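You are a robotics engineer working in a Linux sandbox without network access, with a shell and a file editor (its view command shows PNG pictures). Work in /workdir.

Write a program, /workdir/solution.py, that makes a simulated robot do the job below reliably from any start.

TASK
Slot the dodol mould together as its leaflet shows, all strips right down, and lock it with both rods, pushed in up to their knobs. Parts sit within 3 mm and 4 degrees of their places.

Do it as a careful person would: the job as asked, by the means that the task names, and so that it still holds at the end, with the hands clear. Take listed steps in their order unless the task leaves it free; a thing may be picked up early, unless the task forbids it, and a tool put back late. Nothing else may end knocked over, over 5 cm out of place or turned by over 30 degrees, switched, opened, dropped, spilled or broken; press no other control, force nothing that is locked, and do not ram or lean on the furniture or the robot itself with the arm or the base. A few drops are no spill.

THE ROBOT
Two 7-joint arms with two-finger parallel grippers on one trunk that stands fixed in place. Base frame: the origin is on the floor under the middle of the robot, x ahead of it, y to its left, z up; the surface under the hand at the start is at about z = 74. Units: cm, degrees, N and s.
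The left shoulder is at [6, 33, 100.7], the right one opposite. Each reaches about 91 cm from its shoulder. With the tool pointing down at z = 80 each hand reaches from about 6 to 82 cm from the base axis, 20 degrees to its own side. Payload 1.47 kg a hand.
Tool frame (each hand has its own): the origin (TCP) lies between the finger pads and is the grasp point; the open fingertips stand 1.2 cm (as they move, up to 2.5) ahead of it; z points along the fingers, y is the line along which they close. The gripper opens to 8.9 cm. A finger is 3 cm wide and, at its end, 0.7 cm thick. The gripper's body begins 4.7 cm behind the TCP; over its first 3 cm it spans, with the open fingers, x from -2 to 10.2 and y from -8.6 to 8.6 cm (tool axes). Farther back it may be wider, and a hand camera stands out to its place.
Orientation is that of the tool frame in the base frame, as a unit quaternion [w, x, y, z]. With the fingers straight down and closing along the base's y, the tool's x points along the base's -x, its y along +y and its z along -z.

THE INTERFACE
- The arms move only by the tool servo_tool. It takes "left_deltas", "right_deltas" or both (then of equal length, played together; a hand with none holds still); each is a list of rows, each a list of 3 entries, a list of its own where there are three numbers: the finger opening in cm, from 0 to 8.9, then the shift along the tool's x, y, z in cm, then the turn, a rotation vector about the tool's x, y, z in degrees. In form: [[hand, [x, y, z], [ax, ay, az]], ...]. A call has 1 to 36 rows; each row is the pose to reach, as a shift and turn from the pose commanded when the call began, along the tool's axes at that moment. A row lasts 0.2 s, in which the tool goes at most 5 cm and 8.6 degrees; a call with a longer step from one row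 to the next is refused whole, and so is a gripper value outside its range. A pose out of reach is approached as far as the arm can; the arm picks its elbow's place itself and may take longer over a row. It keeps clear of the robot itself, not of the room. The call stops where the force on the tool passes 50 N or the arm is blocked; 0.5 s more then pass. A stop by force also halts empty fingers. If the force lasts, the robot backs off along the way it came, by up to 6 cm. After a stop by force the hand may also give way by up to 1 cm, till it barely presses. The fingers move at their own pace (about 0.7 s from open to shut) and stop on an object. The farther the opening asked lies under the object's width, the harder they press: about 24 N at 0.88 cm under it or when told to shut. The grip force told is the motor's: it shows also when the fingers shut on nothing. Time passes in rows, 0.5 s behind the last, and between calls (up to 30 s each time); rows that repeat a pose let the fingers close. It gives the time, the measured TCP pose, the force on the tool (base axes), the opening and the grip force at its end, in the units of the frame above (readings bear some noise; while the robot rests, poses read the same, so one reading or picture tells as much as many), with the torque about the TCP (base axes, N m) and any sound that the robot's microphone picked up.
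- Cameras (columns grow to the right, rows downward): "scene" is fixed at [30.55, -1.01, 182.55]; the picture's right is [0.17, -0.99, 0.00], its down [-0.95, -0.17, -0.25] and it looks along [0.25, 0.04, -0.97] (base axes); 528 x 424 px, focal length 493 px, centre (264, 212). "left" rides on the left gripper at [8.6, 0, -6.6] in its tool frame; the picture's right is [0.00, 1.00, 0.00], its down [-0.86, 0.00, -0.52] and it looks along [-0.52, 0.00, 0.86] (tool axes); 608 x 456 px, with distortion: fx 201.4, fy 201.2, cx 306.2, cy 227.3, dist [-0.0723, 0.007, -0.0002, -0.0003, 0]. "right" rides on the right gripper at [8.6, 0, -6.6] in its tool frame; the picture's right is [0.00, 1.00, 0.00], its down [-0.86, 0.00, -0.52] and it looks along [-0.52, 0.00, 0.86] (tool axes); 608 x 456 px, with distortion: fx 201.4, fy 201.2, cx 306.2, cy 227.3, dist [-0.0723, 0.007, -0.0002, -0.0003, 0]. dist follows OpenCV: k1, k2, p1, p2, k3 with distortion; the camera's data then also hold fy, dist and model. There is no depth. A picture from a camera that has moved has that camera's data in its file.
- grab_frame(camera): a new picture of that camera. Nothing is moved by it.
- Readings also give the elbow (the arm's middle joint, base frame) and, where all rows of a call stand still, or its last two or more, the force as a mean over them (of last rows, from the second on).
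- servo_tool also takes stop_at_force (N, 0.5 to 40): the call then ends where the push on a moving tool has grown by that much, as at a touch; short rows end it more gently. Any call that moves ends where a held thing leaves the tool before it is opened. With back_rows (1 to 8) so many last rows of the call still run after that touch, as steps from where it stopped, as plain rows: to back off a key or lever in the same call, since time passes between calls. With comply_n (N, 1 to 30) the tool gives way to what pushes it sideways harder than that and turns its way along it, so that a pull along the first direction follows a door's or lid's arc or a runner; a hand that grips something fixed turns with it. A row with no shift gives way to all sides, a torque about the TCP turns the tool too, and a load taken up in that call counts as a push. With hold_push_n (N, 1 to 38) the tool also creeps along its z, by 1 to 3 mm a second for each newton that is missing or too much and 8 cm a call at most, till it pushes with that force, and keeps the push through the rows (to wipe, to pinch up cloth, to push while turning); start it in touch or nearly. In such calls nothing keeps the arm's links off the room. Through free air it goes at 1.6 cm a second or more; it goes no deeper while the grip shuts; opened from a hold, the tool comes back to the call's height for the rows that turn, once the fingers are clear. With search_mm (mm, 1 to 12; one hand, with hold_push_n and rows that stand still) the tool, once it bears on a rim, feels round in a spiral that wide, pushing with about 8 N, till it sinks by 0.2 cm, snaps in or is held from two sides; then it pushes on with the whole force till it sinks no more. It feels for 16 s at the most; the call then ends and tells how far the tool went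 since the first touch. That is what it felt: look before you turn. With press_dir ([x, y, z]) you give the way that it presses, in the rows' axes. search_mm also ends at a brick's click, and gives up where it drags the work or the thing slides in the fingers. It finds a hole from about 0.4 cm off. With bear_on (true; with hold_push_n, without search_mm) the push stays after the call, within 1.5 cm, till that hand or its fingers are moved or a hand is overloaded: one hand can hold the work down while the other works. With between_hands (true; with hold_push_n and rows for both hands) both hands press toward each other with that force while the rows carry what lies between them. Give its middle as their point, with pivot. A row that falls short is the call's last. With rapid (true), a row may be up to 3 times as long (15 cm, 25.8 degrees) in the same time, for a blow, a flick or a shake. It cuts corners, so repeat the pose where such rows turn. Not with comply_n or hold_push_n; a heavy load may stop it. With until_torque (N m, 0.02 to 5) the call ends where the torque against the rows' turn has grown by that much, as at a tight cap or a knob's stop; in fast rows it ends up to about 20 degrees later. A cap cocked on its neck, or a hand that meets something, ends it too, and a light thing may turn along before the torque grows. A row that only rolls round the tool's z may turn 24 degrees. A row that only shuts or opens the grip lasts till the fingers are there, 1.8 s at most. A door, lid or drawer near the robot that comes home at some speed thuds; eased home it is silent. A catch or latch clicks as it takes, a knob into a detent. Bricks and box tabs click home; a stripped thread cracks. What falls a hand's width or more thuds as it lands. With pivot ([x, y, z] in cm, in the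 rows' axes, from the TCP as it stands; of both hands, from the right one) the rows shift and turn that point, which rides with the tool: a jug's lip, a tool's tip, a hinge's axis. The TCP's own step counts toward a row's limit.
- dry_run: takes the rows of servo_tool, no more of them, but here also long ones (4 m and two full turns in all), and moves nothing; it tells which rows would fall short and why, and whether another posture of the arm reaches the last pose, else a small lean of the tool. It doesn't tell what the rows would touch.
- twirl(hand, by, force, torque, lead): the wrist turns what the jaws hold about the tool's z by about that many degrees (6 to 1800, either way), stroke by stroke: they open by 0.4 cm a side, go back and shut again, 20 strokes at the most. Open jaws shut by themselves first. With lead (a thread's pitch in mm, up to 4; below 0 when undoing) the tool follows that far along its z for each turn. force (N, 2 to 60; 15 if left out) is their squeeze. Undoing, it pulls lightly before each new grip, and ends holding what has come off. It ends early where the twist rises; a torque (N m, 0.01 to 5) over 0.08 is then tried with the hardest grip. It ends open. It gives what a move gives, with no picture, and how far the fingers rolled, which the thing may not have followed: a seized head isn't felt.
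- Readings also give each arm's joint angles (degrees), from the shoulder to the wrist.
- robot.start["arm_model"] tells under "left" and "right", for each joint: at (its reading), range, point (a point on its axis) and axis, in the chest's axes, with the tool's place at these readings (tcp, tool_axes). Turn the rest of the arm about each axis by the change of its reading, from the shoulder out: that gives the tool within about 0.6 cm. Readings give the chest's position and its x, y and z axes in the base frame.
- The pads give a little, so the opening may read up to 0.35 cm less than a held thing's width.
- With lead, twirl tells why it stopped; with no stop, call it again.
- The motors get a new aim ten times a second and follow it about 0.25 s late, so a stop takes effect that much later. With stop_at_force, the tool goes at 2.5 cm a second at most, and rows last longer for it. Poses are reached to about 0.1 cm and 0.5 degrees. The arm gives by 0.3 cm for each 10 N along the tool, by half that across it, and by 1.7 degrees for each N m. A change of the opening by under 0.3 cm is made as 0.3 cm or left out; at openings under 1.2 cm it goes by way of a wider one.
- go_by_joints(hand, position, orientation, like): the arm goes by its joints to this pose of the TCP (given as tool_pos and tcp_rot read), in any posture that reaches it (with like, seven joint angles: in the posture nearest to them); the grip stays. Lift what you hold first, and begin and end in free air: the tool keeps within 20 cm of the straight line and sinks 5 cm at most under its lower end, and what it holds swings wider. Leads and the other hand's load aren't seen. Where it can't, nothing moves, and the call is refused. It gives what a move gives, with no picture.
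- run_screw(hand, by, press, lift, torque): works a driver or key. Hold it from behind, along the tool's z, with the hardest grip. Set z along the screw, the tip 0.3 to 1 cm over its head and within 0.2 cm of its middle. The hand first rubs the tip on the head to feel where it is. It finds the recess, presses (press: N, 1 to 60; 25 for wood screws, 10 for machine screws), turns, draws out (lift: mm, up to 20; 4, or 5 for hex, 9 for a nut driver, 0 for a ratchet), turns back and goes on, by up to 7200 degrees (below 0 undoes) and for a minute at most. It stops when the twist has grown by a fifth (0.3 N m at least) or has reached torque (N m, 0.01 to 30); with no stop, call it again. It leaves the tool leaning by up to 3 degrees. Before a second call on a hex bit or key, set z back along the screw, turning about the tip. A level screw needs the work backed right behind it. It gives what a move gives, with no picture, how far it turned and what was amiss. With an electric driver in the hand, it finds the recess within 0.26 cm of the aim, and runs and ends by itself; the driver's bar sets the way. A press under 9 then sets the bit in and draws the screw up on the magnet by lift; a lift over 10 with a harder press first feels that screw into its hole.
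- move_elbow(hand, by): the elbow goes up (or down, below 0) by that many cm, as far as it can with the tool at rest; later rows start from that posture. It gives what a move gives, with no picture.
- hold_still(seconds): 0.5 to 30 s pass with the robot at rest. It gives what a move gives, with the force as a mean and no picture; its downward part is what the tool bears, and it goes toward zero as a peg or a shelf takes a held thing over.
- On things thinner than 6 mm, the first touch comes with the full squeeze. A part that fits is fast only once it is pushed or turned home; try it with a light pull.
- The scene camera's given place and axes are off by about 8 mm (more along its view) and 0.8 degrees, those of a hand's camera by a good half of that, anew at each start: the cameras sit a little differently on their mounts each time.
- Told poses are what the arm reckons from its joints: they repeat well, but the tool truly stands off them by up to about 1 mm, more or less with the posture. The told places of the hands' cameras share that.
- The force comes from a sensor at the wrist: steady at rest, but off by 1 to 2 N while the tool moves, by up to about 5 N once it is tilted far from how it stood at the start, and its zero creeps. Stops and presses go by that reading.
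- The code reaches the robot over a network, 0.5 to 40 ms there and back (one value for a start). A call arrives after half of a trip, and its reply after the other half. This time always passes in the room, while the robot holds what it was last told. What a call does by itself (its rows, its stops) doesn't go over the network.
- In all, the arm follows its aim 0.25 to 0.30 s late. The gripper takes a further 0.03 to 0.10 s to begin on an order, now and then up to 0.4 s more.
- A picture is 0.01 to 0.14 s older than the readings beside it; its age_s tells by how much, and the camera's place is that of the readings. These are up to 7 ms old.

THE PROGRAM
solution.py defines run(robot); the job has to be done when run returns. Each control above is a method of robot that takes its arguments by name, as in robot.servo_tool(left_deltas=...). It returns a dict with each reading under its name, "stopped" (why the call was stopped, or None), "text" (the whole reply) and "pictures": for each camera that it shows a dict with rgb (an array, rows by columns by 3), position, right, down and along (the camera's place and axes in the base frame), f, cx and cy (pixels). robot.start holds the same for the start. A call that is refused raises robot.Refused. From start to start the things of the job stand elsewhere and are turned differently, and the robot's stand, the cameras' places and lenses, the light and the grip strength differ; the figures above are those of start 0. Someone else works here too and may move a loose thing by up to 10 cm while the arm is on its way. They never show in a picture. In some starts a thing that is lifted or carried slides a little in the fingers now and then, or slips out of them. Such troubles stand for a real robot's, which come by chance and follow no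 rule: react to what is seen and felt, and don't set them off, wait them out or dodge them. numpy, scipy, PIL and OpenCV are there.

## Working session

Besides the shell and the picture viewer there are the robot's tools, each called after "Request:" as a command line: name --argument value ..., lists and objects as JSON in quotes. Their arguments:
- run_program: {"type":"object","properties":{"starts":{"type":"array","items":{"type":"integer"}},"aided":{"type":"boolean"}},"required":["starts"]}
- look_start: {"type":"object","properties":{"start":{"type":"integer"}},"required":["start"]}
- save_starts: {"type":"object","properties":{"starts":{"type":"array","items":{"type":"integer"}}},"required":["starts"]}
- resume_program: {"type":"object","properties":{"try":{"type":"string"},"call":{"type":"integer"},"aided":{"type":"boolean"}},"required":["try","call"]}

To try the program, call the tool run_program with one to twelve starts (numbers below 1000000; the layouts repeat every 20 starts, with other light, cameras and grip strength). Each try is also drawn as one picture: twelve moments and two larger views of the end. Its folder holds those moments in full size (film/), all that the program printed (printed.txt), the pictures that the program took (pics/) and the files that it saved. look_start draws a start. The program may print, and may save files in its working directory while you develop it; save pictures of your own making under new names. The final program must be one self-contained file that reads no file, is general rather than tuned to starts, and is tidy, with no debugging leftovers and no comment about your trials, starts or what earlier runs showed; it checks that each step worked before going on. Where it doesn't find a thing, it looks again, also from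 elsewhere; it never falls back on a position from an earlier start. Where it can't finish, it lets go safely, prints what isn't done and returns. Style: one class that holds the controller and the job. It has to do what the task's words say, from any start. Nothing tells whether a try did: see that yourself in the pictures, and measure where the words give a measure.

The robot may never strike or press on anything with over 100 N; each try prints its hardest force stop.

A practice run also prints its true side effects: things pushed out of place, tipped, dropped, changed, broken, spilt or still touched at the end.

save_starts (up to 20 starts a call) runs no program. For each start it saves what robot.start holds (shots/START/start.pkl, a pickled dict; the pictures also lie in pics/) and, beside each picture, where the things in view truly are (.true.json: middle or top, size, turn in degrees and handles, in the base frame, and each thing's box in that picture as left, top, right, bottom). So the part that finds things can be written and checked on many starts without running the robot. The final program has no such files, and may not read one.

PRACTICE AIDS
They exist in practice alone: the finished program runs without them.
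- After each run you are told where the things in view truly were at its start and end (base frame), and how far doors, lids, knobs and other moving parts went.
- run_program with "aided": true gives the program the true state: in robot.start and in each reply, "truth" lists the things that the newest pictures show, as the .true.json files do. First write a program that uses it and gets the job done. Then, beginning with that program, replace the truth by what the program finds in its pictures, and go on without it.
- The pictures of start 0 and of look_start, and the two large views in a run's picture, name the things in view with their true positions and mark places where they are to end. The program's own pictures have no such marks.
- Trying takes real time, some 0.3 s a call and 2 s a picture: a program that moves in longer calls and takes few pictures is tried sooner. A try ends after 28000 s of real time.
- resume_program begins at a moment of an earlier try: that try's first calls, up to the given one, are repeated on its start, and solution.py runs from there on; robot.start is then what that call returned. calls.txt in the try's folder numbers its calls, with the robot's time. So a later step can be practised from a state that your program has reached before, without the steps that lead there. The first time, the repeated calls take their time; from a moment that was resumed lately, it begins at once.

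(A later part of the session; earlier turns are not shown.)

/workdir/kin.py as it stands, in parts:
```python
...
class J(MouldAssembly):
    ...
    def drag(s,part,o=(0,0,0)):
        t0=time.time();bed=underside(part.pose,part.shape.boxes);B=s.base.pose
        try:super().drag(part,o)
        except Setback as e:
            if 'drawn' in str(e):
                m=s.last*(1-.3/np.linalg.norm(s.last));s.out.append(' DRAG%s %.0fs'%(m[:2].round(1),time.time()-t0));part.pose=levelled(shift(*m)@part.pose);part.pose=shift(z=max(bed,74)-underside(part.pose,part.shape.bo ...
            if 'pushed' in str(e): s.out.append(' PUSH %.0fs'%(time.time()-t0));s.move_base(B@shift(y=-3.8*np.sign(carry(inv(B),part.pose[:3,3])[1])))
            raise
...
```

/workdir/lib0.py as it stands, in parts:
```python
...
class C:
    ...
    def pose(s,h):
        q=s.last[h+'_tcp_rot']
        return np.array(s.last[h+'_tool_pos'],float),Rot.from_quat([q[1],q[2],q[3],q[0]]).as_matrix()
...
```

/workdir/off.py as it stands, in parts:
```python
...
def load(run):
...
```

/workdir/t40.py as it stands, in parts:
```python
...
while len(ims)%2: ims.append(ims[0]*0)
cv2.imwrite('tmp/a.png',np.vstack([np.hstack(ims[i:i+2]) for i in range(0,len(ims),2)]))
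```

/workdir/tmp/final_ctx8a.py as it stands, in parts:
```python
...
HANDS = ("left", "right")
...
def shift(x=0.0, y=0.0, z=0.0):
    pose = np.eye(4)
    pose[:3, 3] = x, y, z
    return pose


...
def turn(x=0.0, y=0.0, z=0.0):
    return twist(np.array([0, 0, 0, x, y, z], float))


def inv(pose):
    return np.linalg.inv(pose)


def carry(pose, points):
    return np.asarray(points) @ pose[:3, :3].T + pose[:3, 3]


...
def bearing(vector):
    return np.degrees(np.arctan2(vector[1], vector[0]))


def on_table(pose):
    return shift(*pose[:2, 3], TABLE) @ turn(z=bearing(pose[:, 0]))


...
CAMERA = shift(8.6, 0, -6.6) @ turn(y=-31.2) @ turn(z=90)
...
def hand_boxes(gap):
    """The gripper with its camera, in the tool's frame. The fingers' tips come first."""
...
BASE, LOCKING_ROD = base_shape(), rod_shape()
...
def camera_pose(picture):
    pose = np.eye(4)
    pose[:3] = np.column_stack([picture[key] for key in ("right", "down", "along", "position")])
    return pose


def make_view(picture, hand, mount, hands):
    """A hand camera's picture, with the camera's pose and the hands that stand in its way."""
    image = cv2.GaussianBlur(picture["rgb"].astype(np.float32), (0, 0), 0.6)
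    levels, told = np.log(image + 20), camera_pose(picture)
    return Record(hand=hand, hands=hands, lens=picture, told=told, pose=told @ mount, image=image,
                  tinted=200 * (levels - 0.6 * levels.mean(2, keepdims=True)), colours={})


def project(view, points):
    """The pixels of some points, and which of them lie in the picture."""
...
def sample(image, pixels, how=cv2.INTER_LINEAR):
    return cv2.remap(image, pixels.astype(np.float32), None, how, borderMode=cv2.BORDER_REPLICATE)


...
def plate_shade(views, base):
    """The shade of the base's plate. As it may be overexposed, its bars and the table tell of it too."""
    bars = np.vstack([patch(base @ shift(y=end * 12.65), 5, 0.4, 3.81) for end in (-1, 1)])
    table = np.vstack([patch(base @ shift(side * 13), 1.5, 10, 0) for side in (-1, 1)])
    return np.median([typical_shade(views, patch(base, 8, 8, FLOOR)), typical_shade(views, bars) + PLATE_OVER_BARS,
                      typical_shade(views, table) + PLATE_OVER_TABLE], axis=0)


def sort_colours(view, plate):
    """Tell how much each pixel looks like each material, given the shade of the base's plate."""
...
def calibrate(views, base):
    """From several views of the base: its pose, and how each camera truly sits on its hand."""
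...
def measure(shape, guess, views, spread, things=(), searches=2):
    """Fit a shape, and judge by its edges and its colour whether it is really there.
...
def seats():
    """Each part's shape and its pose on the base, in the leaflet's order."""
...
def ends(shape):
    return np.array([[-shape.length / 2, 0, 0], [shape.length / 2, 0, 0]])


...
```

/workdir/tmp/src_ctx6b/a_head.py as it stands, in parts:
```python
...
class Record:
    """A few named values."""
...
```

Request:
run_program --starts '[140,141,142,143,144,145,146,147,148,149]'

```text
start 140: the program ran to its end; ended at 854 s after 447 calls; force stops 0; side effects: none; picture: runs/043_start140/film.png
truly, at the start (base frame, cm): mould base middle [55.4, 7.8, 77.5], turned -96.0 degrees; long divider middle [54.1, 48.4, 76.9], turned -2.0 degrees; long mould wall middle [54.9, 53.0, 74.5], turned 1.0 degrees; long mould wall middle [53.8, 39.4, 76.9], turned -2.0 degrees; long divider middle [53.7, 35.4, 76.9], turned -2.0 degrees; short divider middle [53.6, -13.1, 76.9], turned 6.0 degrees; short mould wall middle [54.1, -17.7, 76.9], turned 6.0 degrees; short divider middle [54.6, -22.2, 76.9], turned 6.0 degrees; short mould wall middle [55.1, -26.8, 76.9], turned 6.0 degrees; short divider middle [55.7, -31.4, 76.9], turned 6.0 degrees; locking rod middle [53.6, 31.1, 75.6], turned 178.0 degrees; locking rod middle [53.5, 27.4, 75.6], turned 178.0 degrees; mould strip board middle [54.6, -22.2, 75.1], turned -84.0 degrees; mould rod board middle [53.8, 37.9, 75.1], turned -92.0 degrees
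truly, at the end (base frame, cm): mould base middle [55.5, 7.9, 77.5], turned -95.0 degrees; long divider middle [57.8, 7.7, 77.5], turned -95.0 degrees; long mould wall middle [48.6, 8.5, 77.5], turned 85.0 degrees; long mould wall middle [62.5, 7.3, 77.5], turned -95.0 degrees; long divider middle [53.3, 8.1, 77.5], turned -95.0 degrees; short divider middle [56.0, 12.3, 77.5], turned -5.0 degrees; short mould wall middle [56.4, 17.1, 77.5], turned -5.0 degrees; short divider middle [55.6, 7.9, 77.5], turned -5.0 degrees; short mould wall middle [54.7, -1.3, 77.5], turned -5.0 degrees; short divider middle [55.2, 3.4, 77.5], turned -5.0 degrees; locking rod middle [48.5, 7.3, 79.6], turned -95.0 degrees; locking rod middle [62.4, 6.1, 79.6], turned -96.0 degrees; mould rod board middle [53.8, 38.1, 75.1], turned -92.0 degrees; stirrer pan middle [73.0, -51.5, 77.6], turned -90.0 degrees; mould strip board middle [54.6, -22.2, 75.1], turned -84.0 degrees; blue syrup pan middle [74.0, 68.0, 77.7], turned 0.0 degrees
Setback: a long wall had to be drawn into the open
The mould is slotted together and locked.

start 141: the program ran to its end; ended at 1119 s after 575 calls; force stops 0; side effects: none; picture: runs/043_start141/film.png
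truly, at the start (base frame, cm): mould base middle [66.9, 2.2, 77.5], turned -88.0 degrees; long divider middle [63.4, 43.0, 76.9], turned 4.0 degrees; long mould wall middle [63.7, 38.6, 76.9], turned 4.0 degrees; long mould wall middle [64.0, 34.1, 76.9], turned 4.0 degrees; long divider middle [64.3, 30.1, 76.9], turned 4.0 degrees; short divider middle [62.0, -17.3, 76.9], turned 0.0 degrees; short mould wall middle [56.0, -40.8, 75.7], turned 3.0 degrees; short divider middle [62.0, -26.5, 76.9], turned 0.0 degrees; short mould wall middle [62.0, -31.1, 76.9], turned 0.0 degrees; short divider middle [62.0, -35.7, 76.9], turned 0.0 degrees; locking rod middle [64.6, 25.8, 75.6], turned -176.0 degrees; locking rod middle [64.8, 22.1, 75.6], turned -176.0 degrees; mould rod board middle [64.1, 32.6, 75.1], turned -86.0 degrees
truly, at the end (base frame, cm): mould base middle [66.7, 3.6, 77.5], turned -87.0 degrees; long divider middle [69.0, 3.8, 77.5], turned -87.0 degrees; long mould wall middle [59.7, 3.3, 77.5], turned -87.0 degrees; long mould wall middle [73.7, 4.1, 77.5], turned 93.0 degrees; long divider middle [64.5, 3.6, 77.5], turned -87.0 degrees; short divider middle [67.0, -0.8, 77.5], turned 3.0 degrees; short mould wall middle [67.3, -5.5, 77.5], turned 3.0 degrees; short divider middle [66.5, 8.2, 77.5], turned -177.0 degrees; short mould wall middle [66.2, 12.9, 77.5], turned -177.0 degrees; short divider middle [66.7, 3.7, 77.5], turned 3.0 degrees; locking rod middle [73.8, 2.8, 79.6], turned -87.0 degrees; locking rod middle [59.9, 2.1, 79.6], turned -87.0 degrees; mould rod board middle [64.1, 32.7, 75.1], turned -86.0 degrees; mould strip board middle [62.0, -26.4, 75.1], turned -90.0 degrees; stirrer pan middle [83.0, -56.5, 77.6], turned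 -90.0 degrees; blue syrup pan middle [84.0, 63.0, 77.7], turned 0.0 degrees
Setback: a short divider slipped out of the fingers
Setback: a rod is not right in its seat
The mould is slotted together and locked.

start 142: the program ran to its end; ended at 742 s after 401 calls; force stops 0; side effects: none; picture: runs/043_start142/film.png
truly, at the start (base frame, cm): mould base middle [59.3, 3.0, 77.5], turned -93.0 degrees; long divider middle [58.7, 43.9, 76.9], turned -1.0 degrees; long mould wall middle [58.6, 39.4, 76.9], turned -1.0 degrees; long mould wall middle [58.6, 34.9, 76.9], turned -1.0 degrees; long divider middle [58.5, 30.9, 76.9], turned -1.0 degrees; short divider middle [57.9, -18.1, 76.9], turned 0.0 degrees; short mould wall middle [57.8, -22.7, 76.9], turned 0.0 degrees; short divider middle [57.8, -27.3, 76.9], turned 0.0 degrees; short mould wall middle [52.1, -31.7, 76.9], turned -8.0 degrees; short divider middle [57.8, -36.5, 76.9], turned 0.0 degrees; locking rod middle [58.5, 26.6, 75.6], turned 179.0 degrees; locking rod middle [58.5, 22.9, 75.6], turned 179.0 degrees; mould strip board middle [57.8, -27.3, 75.1], turned -90.0 degrees; mould rod board middle [58.6, 33.4, 75.1], turned -91.0 degrees
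truly, at the end (base frame, cm): mould base middle [59.3, 3.1, 77.5], turned -93.0 degrees; long divider middle [57.1, 3.2, 77.5], turned -93.0 degrees; long mould wall middle [52.3, 3.4, 77.5], turned -93.0 degrees; long mould wall middle [66.3, 2.7, 77.5], turned -93.0 degrees; long divider middle [61.6, 2.9, 77.5], turned -93.0 degrees; short divider middle [59.1, -1.4, 77.5], turned -3.0 degrees; short mould wall middle [59.8, 12.3, 77.5], turned 177.0 degrees; short divider middle [59.3, 3.1, 77.5], turned -3.0 degrees; short mould wall middle [58.8, -6.2, 77.5], turned -3.0 degrees; short divider middle [59.5, 7.6, 77.5], turned -3.0 degrees; locking rod middle [66.2, 1.6, 79.6], turned -93.0 degrees; locking rod middle [52.2, 2.2, 79.6], turned -93.0 degrees; mould rod board middle [58.6, 33.4, 75.1], turned -91.0 degrees; mould strip board middle [57.8, -27.2, 75.1], turned -90.0 degrees; stirrer pan middle [78.0, -56.5, 77.6], turned -90.0 degrees; blue syrup pan middle [79.0, 63.0, 77.7], turned 0.0 degrees
The mould is slotted together and locked.

start 143: the program ran to its end; ended at 751 s after 411 calls; force stops 0; side effects: none; picture: runs/043_start143/film.png
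truly, at the start (base frame, cm): mould base middle [56.8, -7.3, 77.5], turned -96.0 degrees; long divider middle [51.1, 33.2, 76.9], turned 2.0 degrees; long mould wall middle [51.2, 28.7, 76.9], turned 2.0 degrees; long mould wall middle [51.4, 24.2, 76.9], turned 2.0 degrees; long divider middle [51.5, 20.2, 76.9], turned 2.0 degrees; short divider middle [52.0, -27.3, 76.9], turned 0.0 degrees; short mould wall middle [46.4, -51.1, 75.7], turned 176.0 degrees; short divider middle [52.0, -36.5, 76.9], turned 0.0 degrees; short mould wall middle [52.0, -41.1, 76.9], turned 0.0 degrees; short divider middle [52.0, -45.7, 76.9], turned 0.0 degrees; locking rod middle [51.7, 15.9, 75.6], turned -178.0 degrees; locking rod middle [51.8, 12.2, 75.6], turned -178.0 degrees; mould strip board middle [52.0, -36.5, 75.1], turned -90.0 degrees; mould rod board middle [51.4, 22.7, 75.1], turned -88.0 degrees; mould leaflet middle [85.3, -9.4, 87.3], turned -100.0 degrees
truly, at the end (base frame, cm): mould base middle [56.8, -7.3, 77.5], turned -96.0 degrees; long divider middle [59.1, -7.5, 77.5], turned 84.0 degrees; long mould wall middle [49.8, -6.6, 77.5], turned -96.0 degrees; long mould wall middle [63.8, -7.9, 77.5], turned 84.0 degrees; long divider middle [54.6, -7.1, 77.5], turned -96.0 degrees; short divider middle [56.8, -7.2, 77.5], turned -5.0 degrees; short mould wall middle [55.9, -16.5, 77.5], turned 174.0 degrees; short divider middle [57.2, -2.8, 77.5], turned -5.0 degrees; short mould wall middle [57.8, 1.9, 77.5], turned -6.0 degrees; short divider middle [56.4, -11.7, 77.5], turned -5.0 degrees; locking rod middle [49.7, -7.7, 79.6], turned -96.0 degrees; locking rod middle [63.6, -9.1, 79.6], turned -96.0 degrees; mould strip board middle [52.0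, -36.7, 75.1], turned -90.0 degrees; blue syrup pan middle [74.0, 53.0, 77.7], turned 0.0 degrees; mould rod board middle [51.4, 22.7, 75.1], turned -88.0 degrees; stirrer pan middle [73.0, -66.5, 77.6], turned -90.0 degrees
The mould is slotted together and locked.

start 144: the program ran to its end; ended at 854 s after 440 calls; force stops 0; side effects: none; picture: runs/043_start144/film.png
truly, at the start (base frame, cm): mould base middle [65.2, -1.4, 77.5], turned -89.0 degrees; long divider middle [64.2, 38.0, 76.9], turned -1.0 degrees; long mould wall middle [64.2, 33.5, 76.9], turned -1.0 degrees; long mould wall middle [64.1, 29.0, 76.9], turned -1.0 degrees; long divider middle [64.1, 25.0, 76.9], turned -1.0 degrees; short divider middle [63.6, -22.8, 76.9], turned -1.0 degrees; short mould wall middle [55.1, -17.6, 74.5], turned -180.0 degrees; short divider middle [63.5, -32.0, 76.9], turned -1.0 degrees; short mould wall middle [58.6, -47.5, 75.7], turned 5.0 degrees; short divider middle [63.4, -41.2, 76.9], turned -1.0 degrees; locking rod middle [64.1, 20.7, 75.6], turned 179.0 degrees; locking rod middle [64.1, 17.0, 75.6], turned 179.0 degrees; mould strip board middle [63.5, -32.0, 75.1], turned -91.0 degrees; mould rod board middle [64.1, 27.5, 75.1], turned -91.0 degrees
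truly, at the end (base frame, cm): mould base middle [65.0, -1.1, 77.5], turned -90.0 degrees; long divider middle [67.2, -1.0, 77.5], turned -91.0 degrees; long mould wall middle [72.0, -1.1, 77.5], turned 90.0 degrees; long mould wall middle [58.0, -1.0, 77.5], turned -91.0 degrees; long divider middle [62.7, -1.0, 77.5], turned -91.0 degrees; short divider middle [64.9, -5.5, 77.5], turned 0.0 degrees; short mould wall middle [64.9, -10.2, 77.5], turned 0.0 degrees; short divider middle [65.0, -1.0, 77.5], turned -1.0 degrees; short mould wall middle [65.1, 8.2, 77.5], turned 179.0 degrees; short divider middle [65.0, 3.4, 77.5], turned 0.0 degrees; locking rod middle [71.9, -2.3, 79.6], turned -90.0 degrees; locking rod middle [58.1, -2.2, 79.6], turned -91.0 degrees; mould strip board middle [63.5, -32.0, 75.1], turned -91.0 degrees; mould rod board middle [64.1, 27.5, 75.1], turned -91.0 degrees; blue syrup pan middle [84.0, 58.0, 77.7], turned 0.0 degrees; stirrer pan middle [83.0, -61.5, 77.6], turned -90.0 degrees
Setback: a short wall slipped out of the fingers
The mould is slotted together and locked.

start 145: the program ran to its end; ended at 794 s after 416 calls; force stops 0; side effects: none; picture: runs/043_start145/film.png
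truly, at the start (base frame, cm): mould base middle [60.4, 13.5, 77.5], turned -84.0 degrees; long divider middle [55.6, 53.5, 76.9], turned 3.0 degrees; long mould wall middle [55.8, 49.1, 76.9], turned 3.0 degrees; long mould wall middle [56.0, 44.6, 76.9], turned 3.0 degrees; long divider middle [56.2, 40.6, 76.9], turned 3.0 degrees; short divider middle [58.3, -8.0, 76.9], turned 0.0 degrees; short mould wall middle [58.4, -12.6, 76.9], turned 0.0 degrees; short divider middle [58.4, -17.2, 76.9], turned 0.0 degrees; short mould wall middle [58.4, -21.8, 76.9], turned 0.0 degrees; short divider middle [58.4, -26.4, 76.9], turned 0.0 degrees; locking rod middle [56.5, 36.3, 75.6], turned -177.0 degrees; locking rod middle [56.6, 32.6, 75.6], turned -177.0 degrees; mould rod board middle [56.1, 43.1, 75.1], turned -87.0 degrees; mould strip board middle [58.4, -17.2, 75.1], turned -90.0 degrees
truly, at the end (base frame, cm): mould base middle [60.4, 13.5, 77.5], turned -84.0 degrees; long divider middle [58.2, 13.3, 77.5], turned -84.0 degrees; long mould wall middle [53.4, 12.8, 77.5], turned -84.0 degrees; long mould wall middle [67.4, 14.1, 77.5], turned -84.0 degrees; long divider middle [62.6, 13.7, 77.5], turned -84.0 degrees; short divider middle [59.9, 18.0, 77.5], turned 6.0 degrees; short mould wall middle [59.5, 22.7, 77.5], turned 6.0 degrees; short divider middle [60.4, 13.5, 77.5], turned -174.0 degrees; short mould wall middle [61.3, 4.3, 77.5], turned 6.0 degrees; short divider middle [60.9, 9.0, 77.5], turned 5.0 degrees; locking rod middle [67.6, 13.0, 79.6], turned -84.0 degrees; locking rod middle [53.6, 11.6, 79.6], turned -84.0 degrees; mould rod board middle [56.1, 43.0, 75.1], turned -87.0 degrees; stirrer pan middle [78.0, -46.5, 77.6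], turned -90.0 degrees; mould strip board middle [58.4, -17.2, 75.1], turned -90.0 degrees; gear arm middle [66.5, -75.9, 78.6], turned -90.0 degrees
Setback: a short divider slipped out of the fingers
The mould is slotted together and locked.

start 146: the program ran to its end; ended at 709 s after 387 calls; force stops 0; side effects: none; picture: runs/043_start146/film.png
truly, at the start (base frame, cm): mould base middle [61.9, 2.8, 77.5], turned -90.0 degrees; long divider middle [57.5, 42.6, 76.9], turned -3.0 degrees; long mould wall middle [57.2, 38.1, 76.9], turned -3.0 degrees; long mould wall middle [57.0, 33.6, 76.9], turned -3.0 degrees; long divider middle [56.7, 29.6, 76.9], turned -3.0 degrees; short divider middle [59.7, -17.7, 76.9], turned -8.0 degrees; short mould wall middle [59.0, -22.3, 76.9], turned -8.0 degrees; short divider middle [58.4, -26.9, 76.9], turned -8.0 degrees; short mould wall middle [52.6, -44.2, 76.1], turned -56.0 degrees; short divider middle [57.1, -36.0, 76.9], turned -8.0 degrees; locking rod middle [56.5, 25.3, 75.6], turned 177.0 degrees; locking rod middle [56.3, 21.6, 75.6], turned 177.0 degrees; mould rod board middle [56.9, 32.1, 75.1], turned -93.0 degrees; mould strip board middle [58.4, -26.9, 75.1], turned -98.0 degrees
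truly, at the end (base frame, cm): mould base middle [62.0, 2.8, 77.5], turned -89.0 degrees; long divider middle [59.8, 2.8, 77.5], turned -89.0 degrees; long mould wall middle [55.0, 2.7, 77.5], turned -89.0 degrees; long mould wall middle [69.0, 2.9, 77.5], turned 91.0 degrees; long divider middle [64.3, 2.8, 77.5], turned -89.0 degrees; short divider middle [62.1, -1.7, 77.5], turned 1.0 degrees; short mould wall middle [61.9, 12.1, 77.5], turned 1.0 degrees; short divider middle [62.0, 2.8, 77.5], turned 1.0 degrees; short mould wall middle [62.1, -6.4, 77.5], turned 1.0 degrees; short divider middle [62.0, 7.3, 77.5], turned 1.0 degrees; locking rod middle [69.1, 1.7, 79.6], turned -90.0 degrees; locking rod middle [55.1, 1.6, 79.6], turned -89.0 degrees; mould rod board middle [56.9, 32.2, 75.1], turned -93.0 degrees; mould strip board middle [58.4, -27.0, 75.1], turned -98.0 degrees; stirrer pan middle [78.0, -56.5, 77.6], turned -90.0 degrees; blue syrup pan middle [79.0, 63.0, 77.7], turned 0.0 degrees
truly, parts that move: green gift box right outer wall turns from 90 (shut) to 0 (open) degrees: -0 at the start, -0 to -0 on the way, -0 at the end
The mould is slotted together and locked.

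start 147: the program ran to its end; ended at 712 s after 388 calls; force stops 0; side effects: none; picture: runs/043_start147/film.png
truly, at the start (base frame, cm): mould base middle [52.3, 7.7, 77.5], turned -86.0 degrees; long divider middle [51.9, 48.1, 76.9], turned 4.0 degrees; long mould wall middle [52.2, 43.6, 76.9], turned 4.0 degrees; long mould wall middle [52.5, 39.1, 76.9], turned 4.0 degrees; long divider middle [52.8, 35.1, 76.9], turned 4.0 degrees; short divider middle [51.8, -13.7, 76.9], turned -1.0 degrees; short mould wall middle [51.7, -18.3, 76.9], turned -1.0 degrees; short divider middle [51.6, -22.9, 76.9], turned -1.0 degrees; short mould wall middle [51.5, -27.5, 76.9], turned -1.0 degrees; short divider middle [51.5, -32.1, 76.9], turned -1.0 degrees; locking rod middle [53.2, 30.9, 75.6], turned -176.0 degrees; locking rod middle [53.5, 27.2, 75.6], turned -176.0 degrees; mould strip board middle [51.6, -22.9, 75.1], turned -91.0 degrees; mould rod board middle [52.7, 37.6, 75.1], turned -86.0 degrees; stirrer pan middle [73.0, -51.5, 77.6], turned -90.0 degrees; mould leaflet middle [83.5, 8.9, 87.3], turned -90.0 degrees
truly, at the end (base frame, cm): mould base middle [52.3, 7.7, 77.5], turned -86.0 degrees; long divider middle [54.5, 7.9, 77.5], turned -86.0 degrees; long mould wall middle [59.3, 8.2, 77.5], turned -86.0 degrees; long mould wall middle [45.3, 7.2, 77.5], turned -86.0 degrees; long divider middle [50.0, 7.5, 77.5], turned -86.0 degrees; short divider middle [52.0, 12.2, 77.5], turned 4.0 degrees; short mould wall middle [51.6, 16.9, 77.5], turned 4.0 degrees; short divider middle [52.3, 7.7, 77.5], turned 4.0 degrees; short mould wall middle [53.0, -1.5, 77.5], turned 4.0 degrees; short divider middle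 [52.6, 3.2, 77.5], turned 5.0 degrees; locking rod middle [59.3, 7.0, 79.6], turned -86.0 degrees; locking rod middle [45.5, 6.0, 79.6], turned -86.0 degrees; mould rod board middle [52.6, 37.8, 75.1], turned -86.0 degrees; stirrer pan middle [73.0, -51.5, 77.6], turned -90.0 degrees; mould strip board middle [51.6, -22.6, 75.1], turned -91.0 degrees; blue syrup pan middle [74.0, 68.0, 77.7], turned 0.0 degrees
The mould is slotted together and locked.

start 148: the program ran to its end; ended at 793 s after 442 calls; force stops 0; side effects: none; picture: runs/043_start148/film.png
truly, at the start (base frame, cm): mould base middle [68.5, -1.9, 77.5], turned -86.0 degrees; long divider middle [68.6, 38.8, 76.9], turned 4.0 degrees; long mould wall middle [68.9, 34.3, 76.9], turned 4.0 degrees; long mould wall middle [69.1, 29.8, 76.9], turned 4.0 degrees; long divider middle [69.4, 25.8, 76.9], turned 4.0 degrees; short divider middle [67.9, -23.6, 76.9], turned 0.0 degrees; short mould wall middle [61.5, -48.4, 75.7], turned -25.0 degrees; short divider middle [67.9, -32.8, 76.9], turned 0.0 degrees; short mould wall middle [67.9, -37.4, 76.9], turned 0.0 degrees; short divider middle [67.9, -42.0, 76.9], turned 0.0 degrees; locking rod middle [69.7, 21.5, 75.6], turned -176.0 degrees; locking rod middle [69.9, 17.8, 75.6], turned -176.0 degrees; mould strip board middle [67.9, -32.8, 75.1], turned -90.0 degrees
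truly, at the end (base frame, cm): mould base middle [68.5, -1.8, 77.5], turned -86.0 degrees; long divider middle [66.3, -2.0, 77.5], turned -86.0 degrees; long mould wall middle [61.5, -2.3, 77.5], turned -86.0 degrees; long mould wall middle [75.5, -1.3, 77.5], turned -86.0 degrees; long divider middle [70.8, -1.6, 77.5], turned -86.0 degrees; short divider middle [68.2, 2.7, 77.5], turned 4.0 degrees; short mould wall middle [69.2, -11.1, 77.5], turned 4.0 degrees; short divider middle [68.5, -1.8, 77.5], turned 4.0 degrees; short mould wall middle [67.8, 7.4, 77.5], turned 4.0 degrees; short divider middle [68.9, -6.3, 77.5], turned 4.0 degrees; locking rod middle [75.5, -2.5, 79.6], turned -86.0 degrees; locking rod middle [61.7, -3.5, 79.6], turned -86.0 degrees; mould strip board middle [67.9, -33.3, 75.1], turned -90.0 degrees; mould rod board middle [69.2, 28.1, 75.1], turned -86.0 degrees; blue syrup pan middle [89.0, 58.0, 77.7], turned 0.0 degrees; stirrer pan middle [88.0, -61.5, 77.6], turned -90.0 degrees
Setback: the short divider does not go down
The mould is slotted together and locked.

start 149: the program ran to its end; ended at 892 s after 485 calls; force stops 0; side effects: none; picture: runs/043_start149/film.png
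truly, at the start (base frame, cm): mould base middle [57.7, 7.6, 77.5], turned -94.0 degrees; long divider middle [59.1, 48.1, 76.9], turned -1.0 degrees; long mould wall middle [59.6, 51.9, 75.7], turned -175.0 degrees; long mould wall middle [58.9, 39.1, 76.9], turned -1.0 degrees; long divider middle [58.9, 35.1, 76.9], turned -1.0 degrees; short divider middle [57.9, -13.1, 76.9], turned -2.0 degrees; short mould wall middle [57.7, -17.7, 76.9], turned -2.0 degrees; short divider middle [57.6, -22.3, 76.9], turned -2.0 degrees; short mould wall middle [59.2, -37.7, 75.7], turned -3.0 degrees; short divider middle [57.2, -31.5, 76.9], turned -2.0 degrees; locking rod middle [58.8, 30.8, 75.6], turned 179.0 degrees; locking rod middle [58.8, 27.1, 75.6], turned 179.0 degrees; mould strip board middle [57.6, -22.3, 75.1], turned -92.0 degrees; mould rod board middle [58.9, 37.6, 75.1], turned -91.0 degrees
truly, at the end (base frame, cm): mould base middle [57.7, 7.6, 77.5], turned -94.0 degrees; long divider middle [55.5, 7.8, 77.5], turned -94.0 degrees; long mould wall middle [64.7, 7.2, 77.5], turned 86.0 degrees; long mould wall middle [50.8, 8.1, 77.5], turned -94.0 degrees; long divider middle [60.0, 7.5, 77.5], turned -94.0 degrees; short divider middle [57.5, 3.2, 77.5], turned -4.0 degrees; short mould wall middle [57.2, -1.6, 77.5], turned -4.0 degrees; short divider middle [57.8, 7.6, 77.5], turned -4.0 degrees; short mould wall middle [58.3, 16.9, 77.5], turned 176.0 degrees; short divider middle [58.0, 12.1, 77.5], turned -4.0 degrees; locking rod middle [64.7, 6.0, 79.6], turned -94.0 degrees; locking rod middle [50.7, 6.9, 79.6], turned -94.0 degrees; mould rod board middle [58.9, 37.6, 75.1], turned -91.0 degrees; stirrer pan middle [78.0, -51.5,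 77.6], turned -90.0 degrees; mould strip board middle [57.7, -19.9, 75.1], turned -94.0 degrees; blue syrup pan middle [79.0, 68.0, 77.7], turned 0.0 degrees
Setback: a short divider is not where it was
Setback: a short divider slipped out of the fingers
The mould is slotted together and locked.
```

```bash
cd /workdir; head -5 runs/043_start141/calls.txt | cut -c1-250; wc -l runs/043_start141/calls.txt; ls runs/043_start141/pics | wc -l; ls runs/043_start141/pics | tail -4; cat runs/043_start141/printed.txt; cat runs/043_start141/pics/$(ls runs/043_start141/pics | grep json | tail -1) | cut -c1-600; cat off.py | head -40
```

```text
1 3.4 s go_by_joints
2 7.1 s go_by_joints
3 10.1 s servo_tool
4 10.1 s grab_frame
5 15.4 s servo_tool
575 runs/043_start141/calls.txt
378
619_right.json
619_right.png
622_right.json
622_right.png
Setback: a short divider slipped out of the fingers
Setback: a rod is not right in its seat
The mould is slotted together and locked.
{"position": [64.73, -10.98, 99.98], "right": [0.8676, -0.4973, -0.0026], "down": [-0.484, -0.8431, -0.2342], "along": [0.1143, 0.2045, -0.9722], "f": 201.4, "cx": 306.2, "cy": 227.3, "fy": 201.2, "dist": [-0.0723, 0.007, -0.0002, -0.0003, 0], "model": "radial", "age_s": 0.035}
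# offline helpers
import pickle,time,sys,glob
exec(''.join(open(f).read() for f in sorted(glob.glob('/workdir/src/[a-c]_*.py'))))
np.set_printoptions(precision=2,suppress=True,linewidth=180)
NM={'mould base':BASE,'long mould wall':LONG_WALL,'long divider':LONG_DIVIDER,'short mould wall':SHORT_WALL,'short divider':SHORT_DIVIDER,'locking rod':LOCKING_ROD}
log=lambda *a:None;DEBUG=KNOBLOG=log
def toolof(r,h):
    T=shift(*r[h+'_tool_pos']);T[:3,:3]=Rotation.from_quat(np.roll(r[h+'_tcp_rot'],-1)).as_matrix();return T
def thing(t):
    s=NM[t['name']];c=list(t['centre']);yaw=t['yaw']
    if s is BASE: c[2]=74;yaw+=90
    if s is LOCKING_ROD: yaw+=180
    return Record(shape=s,pose=shift(*c)@turn(z=yaw)@turn(x=t['tilt']),tilt=t['tilt'])
def load(run):
    L=pickle.load(open(f'/workdir/runs/{run}/log.pkl','rb'));V=[];T={}
    for v in L:
        p=dict(v['pic']);p['rgb']=cv2.imdecode(p['rgb'],1);h=v['hand'];r=v['last']
        hands=[(toolof(r,k),hand_boxes(r[k+'_finger_gap'])[:-1 if k==h else None],.5) for k in HANDS]
        w=make_view(p,h,np.eye(4),hands);w.tag=v['tag'];V.append(w)
        for t in v['truth']:
            if t['name'] in NM:T[tuple(t['centre'])]=t
    return V,[thing(t) for t in T.values()]
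def draw(view,things,others=(),sc=2):
    im=cv2.resize(view.lens['rgb'][...,::-1],None,fx=sc,fy=sc,interpolation=cv2.INTER_CUBIC)
    for t in things:
        eye=carry(inv(t.pose),view.pose[:3,3]);p=rod_outline(eye)[0] if t.shape is LOCKING_ROD else t.shape.points
        ok=visible(view, carry(t.pose,p),[o for o in list(things)+list(others) if o is not t])
        if t.shape is not LOCKING_ROD: ok&=~hidden(eye,p+.4*unit(eye-p),np.eye(4),t.shape.boxes,.025)
        for u in project(view, carry(t.pose,p[ok]))[0]:cv2.circle(im,tuple(int(a) for a in (u*sc+(sc-1)/2)*8),9,(0,255,0),-1,cv2.LINE_AA,3)
    return im
SH={s.name:s for s in NM.values()}
class views:
    def __init__(self,run): self.L=pickle.load(open(glob.glob(f'/workdir/runs/{run}*')[0]+'/views.pkl','rb'));self.c={}
    def __len__(self): return len(self.L)
    def __getitem__(self,i):
        if i not in self.c:
            if len(self.c)>20: self.c={}
            v=self.L[i];p=dict(v['pic']);p['rgb']=cv2.imdecode(p['rgb'],1);w=make_view(p,v['hand'],v['mount'],v['hands']);w.d=v
            if v['plate'] is not None:sort_colours(w,v['plate'])
            w.things=[Record(shape=SH[n],pose=P) for n,P in v['things'] if n in SH];w.held=[Record(shape=SH[n],pose=P) for n,P in v['held'].values()];self.c[i]=w
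```

View /workdir/runs/043_start141/film.png

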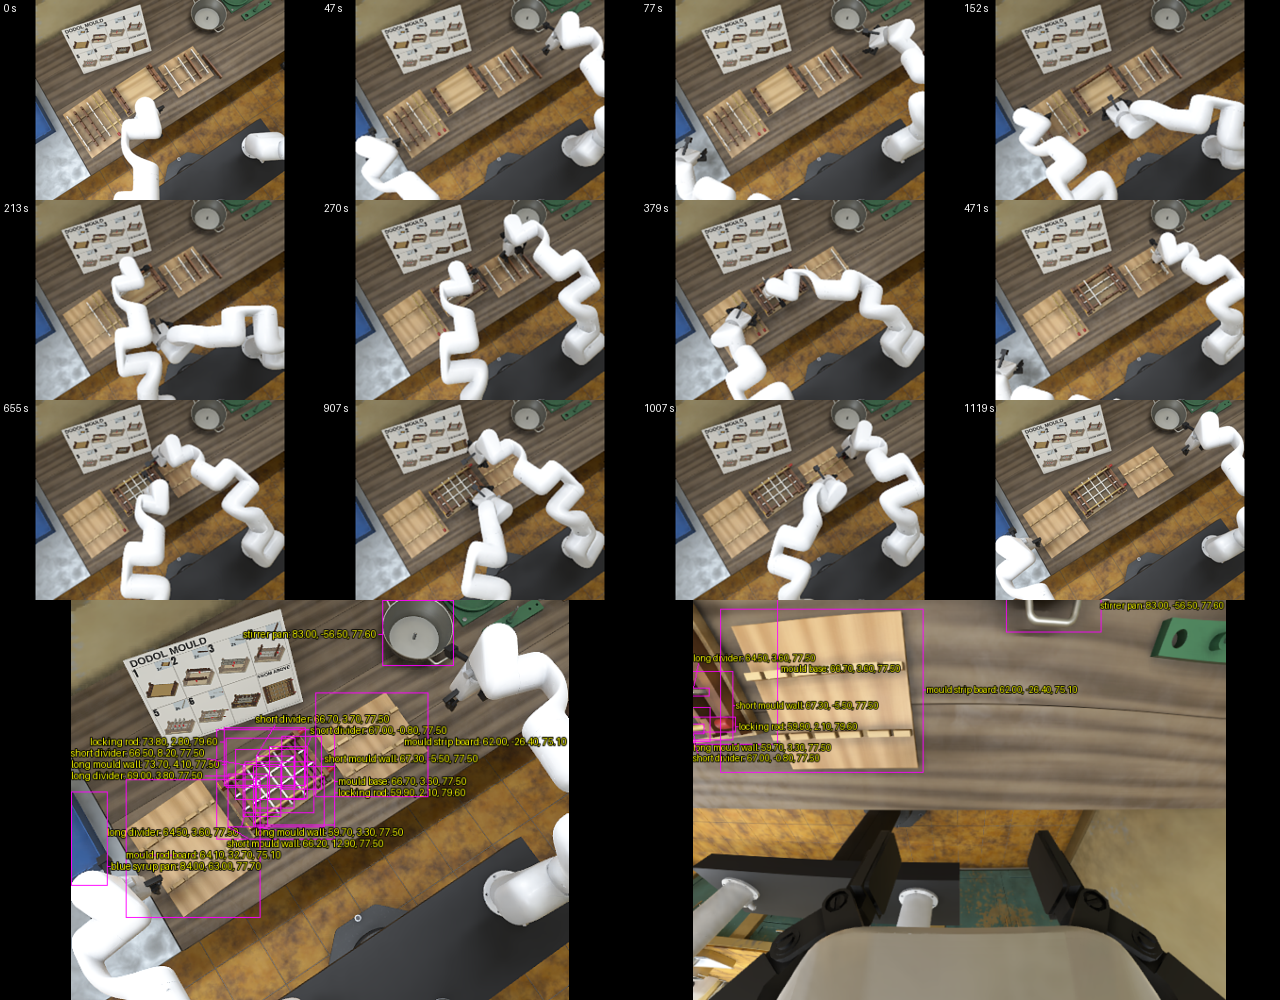

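```bash
cd /workdir; python3 - <<'E'
import glob,json,re
d='runs/043_start141/'
calls=[l.split() for l in open(d+'calls.txt')]
g=[(int(c[0]),float(c[1])) for c in calls if c[3]=='grab_frame']
P=sorted(glob.glob(d+'pics/*.json'))
P=[p for p in P if 'true' not in p]
print(len(g),len(P),P[:5])
P=P[-len(g):]
for (n,t),p in zip(g,P):
    if 610<t<930:
        j=json.load(open(p)); print(n,t,p.split('/')[-1][:-5],[round(x) for x in j['position']],end=' | ')
E
```

```text
186 189 ['runs/043_start141/pics/000_left.json', 'runs/043_start141/pics/000_right.json', 'runs/043_start141/pics/000_scene.json', 'runs/043_start141/pics/005_left.json', 'runs/043_start141/pics/008_left.json']
330 612.0 370_left [69, -11, 97] | 331 612.0 371_right [73, -33, 89] | 346 650.4 387_left [75, 7, 91] | 348 652.7 389_left [66, -2, 97] | 349 652.7 390_right [73, -7, 89] | 352 657.7 394_left [75, 7, 91] | 354 660.0 396_left [66, -2, 97] | 355 660.0 397_right [72, -7, 89] | 361 669.1 403_left [66, -2, 97] | 362 669.1 404_right [71, -6, 98] | 364 673.0 406_left [59, -3, 95] | 368 682.7 410_right [74, 0, 96] | 372 692.7 415_left [59, -3, 95] | 376 702.6 419_right [73, 0, 96] | 380 712.7 423_left [59, -3, 95] | 384 722.5 427_right [73, 0, 96] | 390 733.9 434_left [73, 11, 100] | 392 736.9 436_left [63, 24, 100] | 394 740.9 438_left [73, 37, 100] | 396 745.1 440_left [66, 51, 100] | 398 748.7 442_right [73, -4, 100] | 400 751.8 444_right [64, -20, 100] | 402 755.8 446_right [74, -33, 100] | 404 760.0 448_right [66, -47, 100] | 406 767.5 450_right [74, -6, 98] | 409 772.6 454_right [74, -5, 89] | 422 806.3 467_left [74, -11, 96] | 424 810.5 469_left [60, -20, 97] | 425 810.5 470_right [74, -32, 92] | 428 815.9 474_left [55, -20, 98] | 434 829.9 480_left [70, -10, 97] | 435 829.9 481_right [74, -32, 89] | 438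 834.3 484_left [55, -20, 98] | 440 837.0 486_left [70, -10, 97] | 441 837.0 487_right [74, -32, 89] | 456 886.4 503_left [75, 8, 91] | 458 888.7 505_left [65, -1, 97] | 459 888.7 506_right [72, -6, 89] | 462 892.7 509_left [75, 8, 91] | 464 894.9 511_left [65, -1, 97] | 465 895.0 512_right [72, -6, 89] | 471 903.1 518_left [65, -1, 97] | 472 903.1 519_right [71, -5, 98] | 474 907.0 522_left [59, -3, 95] | 478 916.6 526_right [74, 0, 97] | 480 920.1 528_left [77, 23, 93] | 483 926.1 531_left [78, 23, 84] | 
```

```bash
cd /workdir; python3 - <<'E'
from off import *
import json
d='runs/043_start141/pics/'
def V(n):
    j=json.load(open(d+n+'.json')); j['rgb']=cv2.imread(d+n+'.png')[...,::-1]
    return make_view(j,n[4:],np.eye(4),[])
tiles=[]
for n in ['387_left','389_left','396_left','403_left','404_right','410_right','450_right','526_right']:
    v=V(n); u=project(v,np.array([[74,-6.0,79.7]]))[0][0].astype(int)
    im=cv2.copyMakeBorder(np.ascontiguousarray(v.lens['rgb'][...,::-1]),200,200,200,200,0)
    c=cv2.resize(im[u[1]+200-110:u[1]+200+110,u[0]+200-150:u[0]+200+150],None,fx=1.3,fy=1.3,interpolation=cv2.INTER_CUBIC)
    cv2.putText(c,n,(5,18),0,.6,(0,255,0),2); tiles.append(c)
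cv2.imwrite('tmp/a.png',np.vstack([np.hstack(tiles[:4]),np.hstack(tiles[4:])]))
E
```

```text
(no output)
```

View /workdir/tmp/a.png

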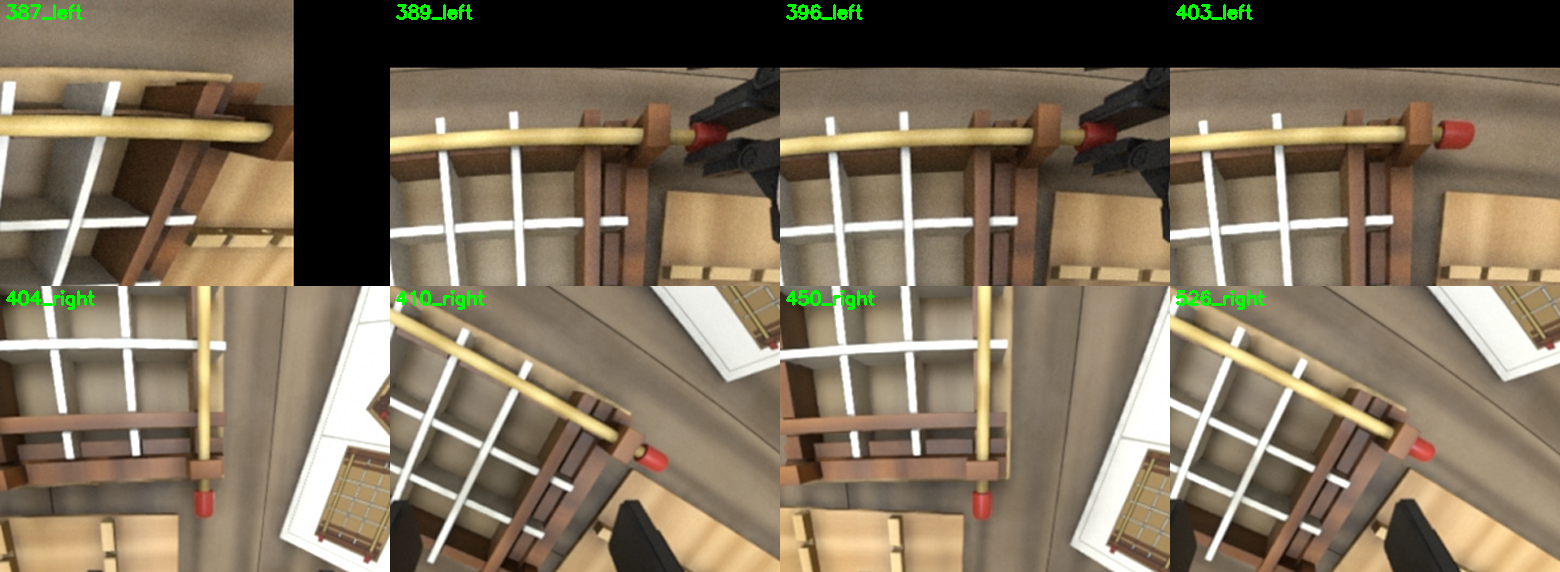

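```bash
cd /workdir; cat > fin.py <<'E'
# replay helpers for runs of the final build (pictures only)
from off import *
import json
class pics:
    def __init__(s,run,base):
        s.d=glob.glob(f'/workdir/runs/{run}*')[0]+'/';s.mount=dict.fromkeys(HANDS,np.eye(4));s.plate={}
        s.names=[p.split('/')[-1][:-5] for p in sorted(glob.glob(s.d+'pics/*.json')) if 'true' not in p][3:]
        s.times=[float(l.split()[1]) for l in open(s.d+'calls.txt') if 'grab_frame' in l]
        vs=[s[n] for n in s.names[:7]];s.base,s.mount=calibrate(vs,base)
        vs=[s[n] for n in s.names[1:7]];s.plate={h:plate_shade([v for v in vs if v.hand==h],s.base) for h in HANDS}
    def __getitem__(s,n):
        if isinstance(n,int): n=[m for m in s.names if int(m[:3])==n][0]
        j=json.load(open(s.d+'pics/'+n+'.json'));j['rgb']=np.ascontiguousarray(cv2.imread(s.d+'pics/'+n+'.png')[...,::-1]);h=n[4:]
        v=make_view(j,h,s.mount[h],[(camera_pose(j)@inv(CAMERA),hand_boxes(8.9)[:-1],.3)])
        if s.plate: sort_colours(v,s.plate[h])
        return v
E
python3 - <<'E'
from fin import *
P=pics('043_start141',shift(66.9,2.2,74)@turn(z=2))
B=on_table(P.base); S=seats()
for pair in ((387,389),(394,396),(403,404),(406,410),(415,419),(423,427),(434,442,444),(503,505),(509,511),(518,519),(522,526)):
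    vs=[P[n] for n in pair]; th=[Record(shape=s.shape,pose=B@s.seat) for s in S[:9]]
    f=measure(BASE,B,vs,[.5,.5,.05,.05,.05,1],th); B=on_table(f.pose); th=[Record(shape=BASE,pose=B)]+[Record(shape=s.shape,pose=B@s.seat) for s in S[:9]]
    for v in vs:
        o=measure(BASE,B,[v],[.1,.1,.1,.2,.2,.2],th[1:],1)
        if o.sure: v.pose=B@inv(o.pose)@v.pose
    home=B@S[9].seat; held=pair[0] in (387,394,503,509)
    r=measure(LOCKING_ROD,home@shift(-2*held),vs,[.5,.1+.2*held,.1+.2*held,.01,.3+held,.3+held],th)
    print(pair,'base',B[:2,3],'%.1f %.2f'%(bearing(B[:,0]),f.share),'rod %d %.2f %.2f'%(r.count,r.share,r.coloured),(carry(inv(home)@r.pose,ends(LOCKING_ROD))-ends(LOCKING_ROD)).ravel())
E
```

```text
(387, 389) base [66.84  2.42] 2.2 0.63 rod 134 0.70 0.82 [-1.76  0.15  0.19 -1.76 -0.24 -0.15]
(394, 396) base [66.83  2.41] 2.2 0.65 rod 134 0.71 0.87 [-1.75  0.1   0.16 -1.75 -0.04 -0.15]
(403, 404) base [66.69  3.37] 3.2 0.47 rod 129 0.75 0.85 [-1.03 -0.04 -0.21 -1.03 -0.42  0.03]
(406, 410) base [66.71  3.36] 3.2 0.57 rod 148 0.77 0.88 [-0.95  0.02 -0.06 -0.96 -0.5  -0.05]
(415, 419) base [66.63  3.35] 3.2 0.66 rod 154 0.79 0.89 [-0.96  0.02 -0.05 -0.97 -0.49 -0.04]
(423, 427) base [66.63  3.34] 3.2 0.63 rod 154 0.79 0.87 [-0.96  0.02 -0.06 -0.97 -0.49 -0.03]
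(434, 442, 444) base [66.67  3.37] 3.2 0.60 rod 239 0.78 0.82 [-1.    0.02 -0.13 -1.   -0.48  0.01]
(503, 505) base [66.64  3.41] 3.1 0.66 rod 134 0.69 0.84 [-1.75  0.16  0.19 -1.76 -0.33 -0.16]
(509, 511) base [66.63  3.42] 3.1 0.64 rod 134 0.70 0.89 [-1.75  0.09  0.16 -1.76 -0.07 -0.15]
(518, 519) base [66.7   3.63] 3.7 0.52 rod 130 0.77 0.90 [-0.17 -0.1  -0.14 -0.17 -0.13 -0.16]
(522, 526) base [66.71  3.63] 3.6 0.59 rod 146 0.74 0.88 [-0.11 -0.07 -0.05 -0.11 -0.12 -0.07]
```

View /workdir/runs/043_start149/film.png

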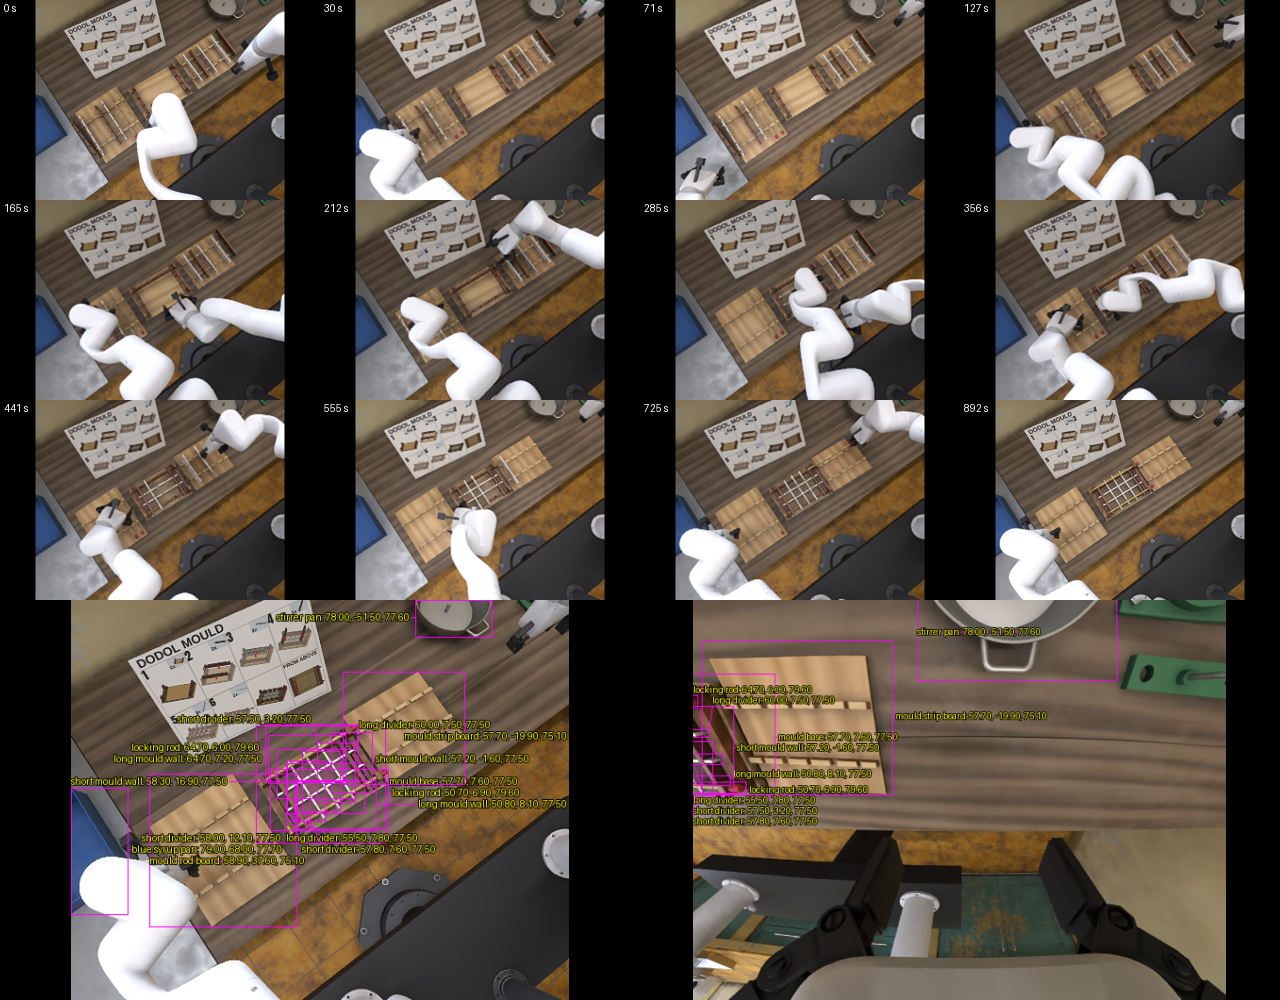

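```bash
cd /workdir; python3 - <<'E'
from fin import *
P=pics('043_start149',shift(57.7,7.6,74)@turn(z=-4))
tiles=[]
for n,t in zip(P.names,P.times):
    if 255<t<420 and 'right' in n:
        v=P[n]; 
        if v.pose[1,3]>-5: continue
        X,Y=np.meshgrid(np.arange(74,42,-.15),np.arange(-2,-44,-.15),indexing='ij'); pts=np.stack([X,Y,X*0+76.2],-1)
        u,ok=project(v,pts); im=(sample(v.image,u)*ok[...,None]).astype(np.uint8)[...,::-1].copy()
        for y in (-13.1,-22.3,-31.5): cv2.line(im,(int((-2-y)/.15),0),(int((-2-y)/.15),213),(255,0,0),1)
        cv2.putText(im,'%s %.0fs'%(n[:3],t),(5,18),0,.6,(0,255,0),2); tiles.append(im)
print(len(tiles)); tiles=(tiles+[tiles[0]*0]*15)[:15]
cv2.imwrite('tmp/a.png',np.vstack([np.hstack(tiles[k:k+5]) for k in (0,5,10)]))
E
```

```text
6
```

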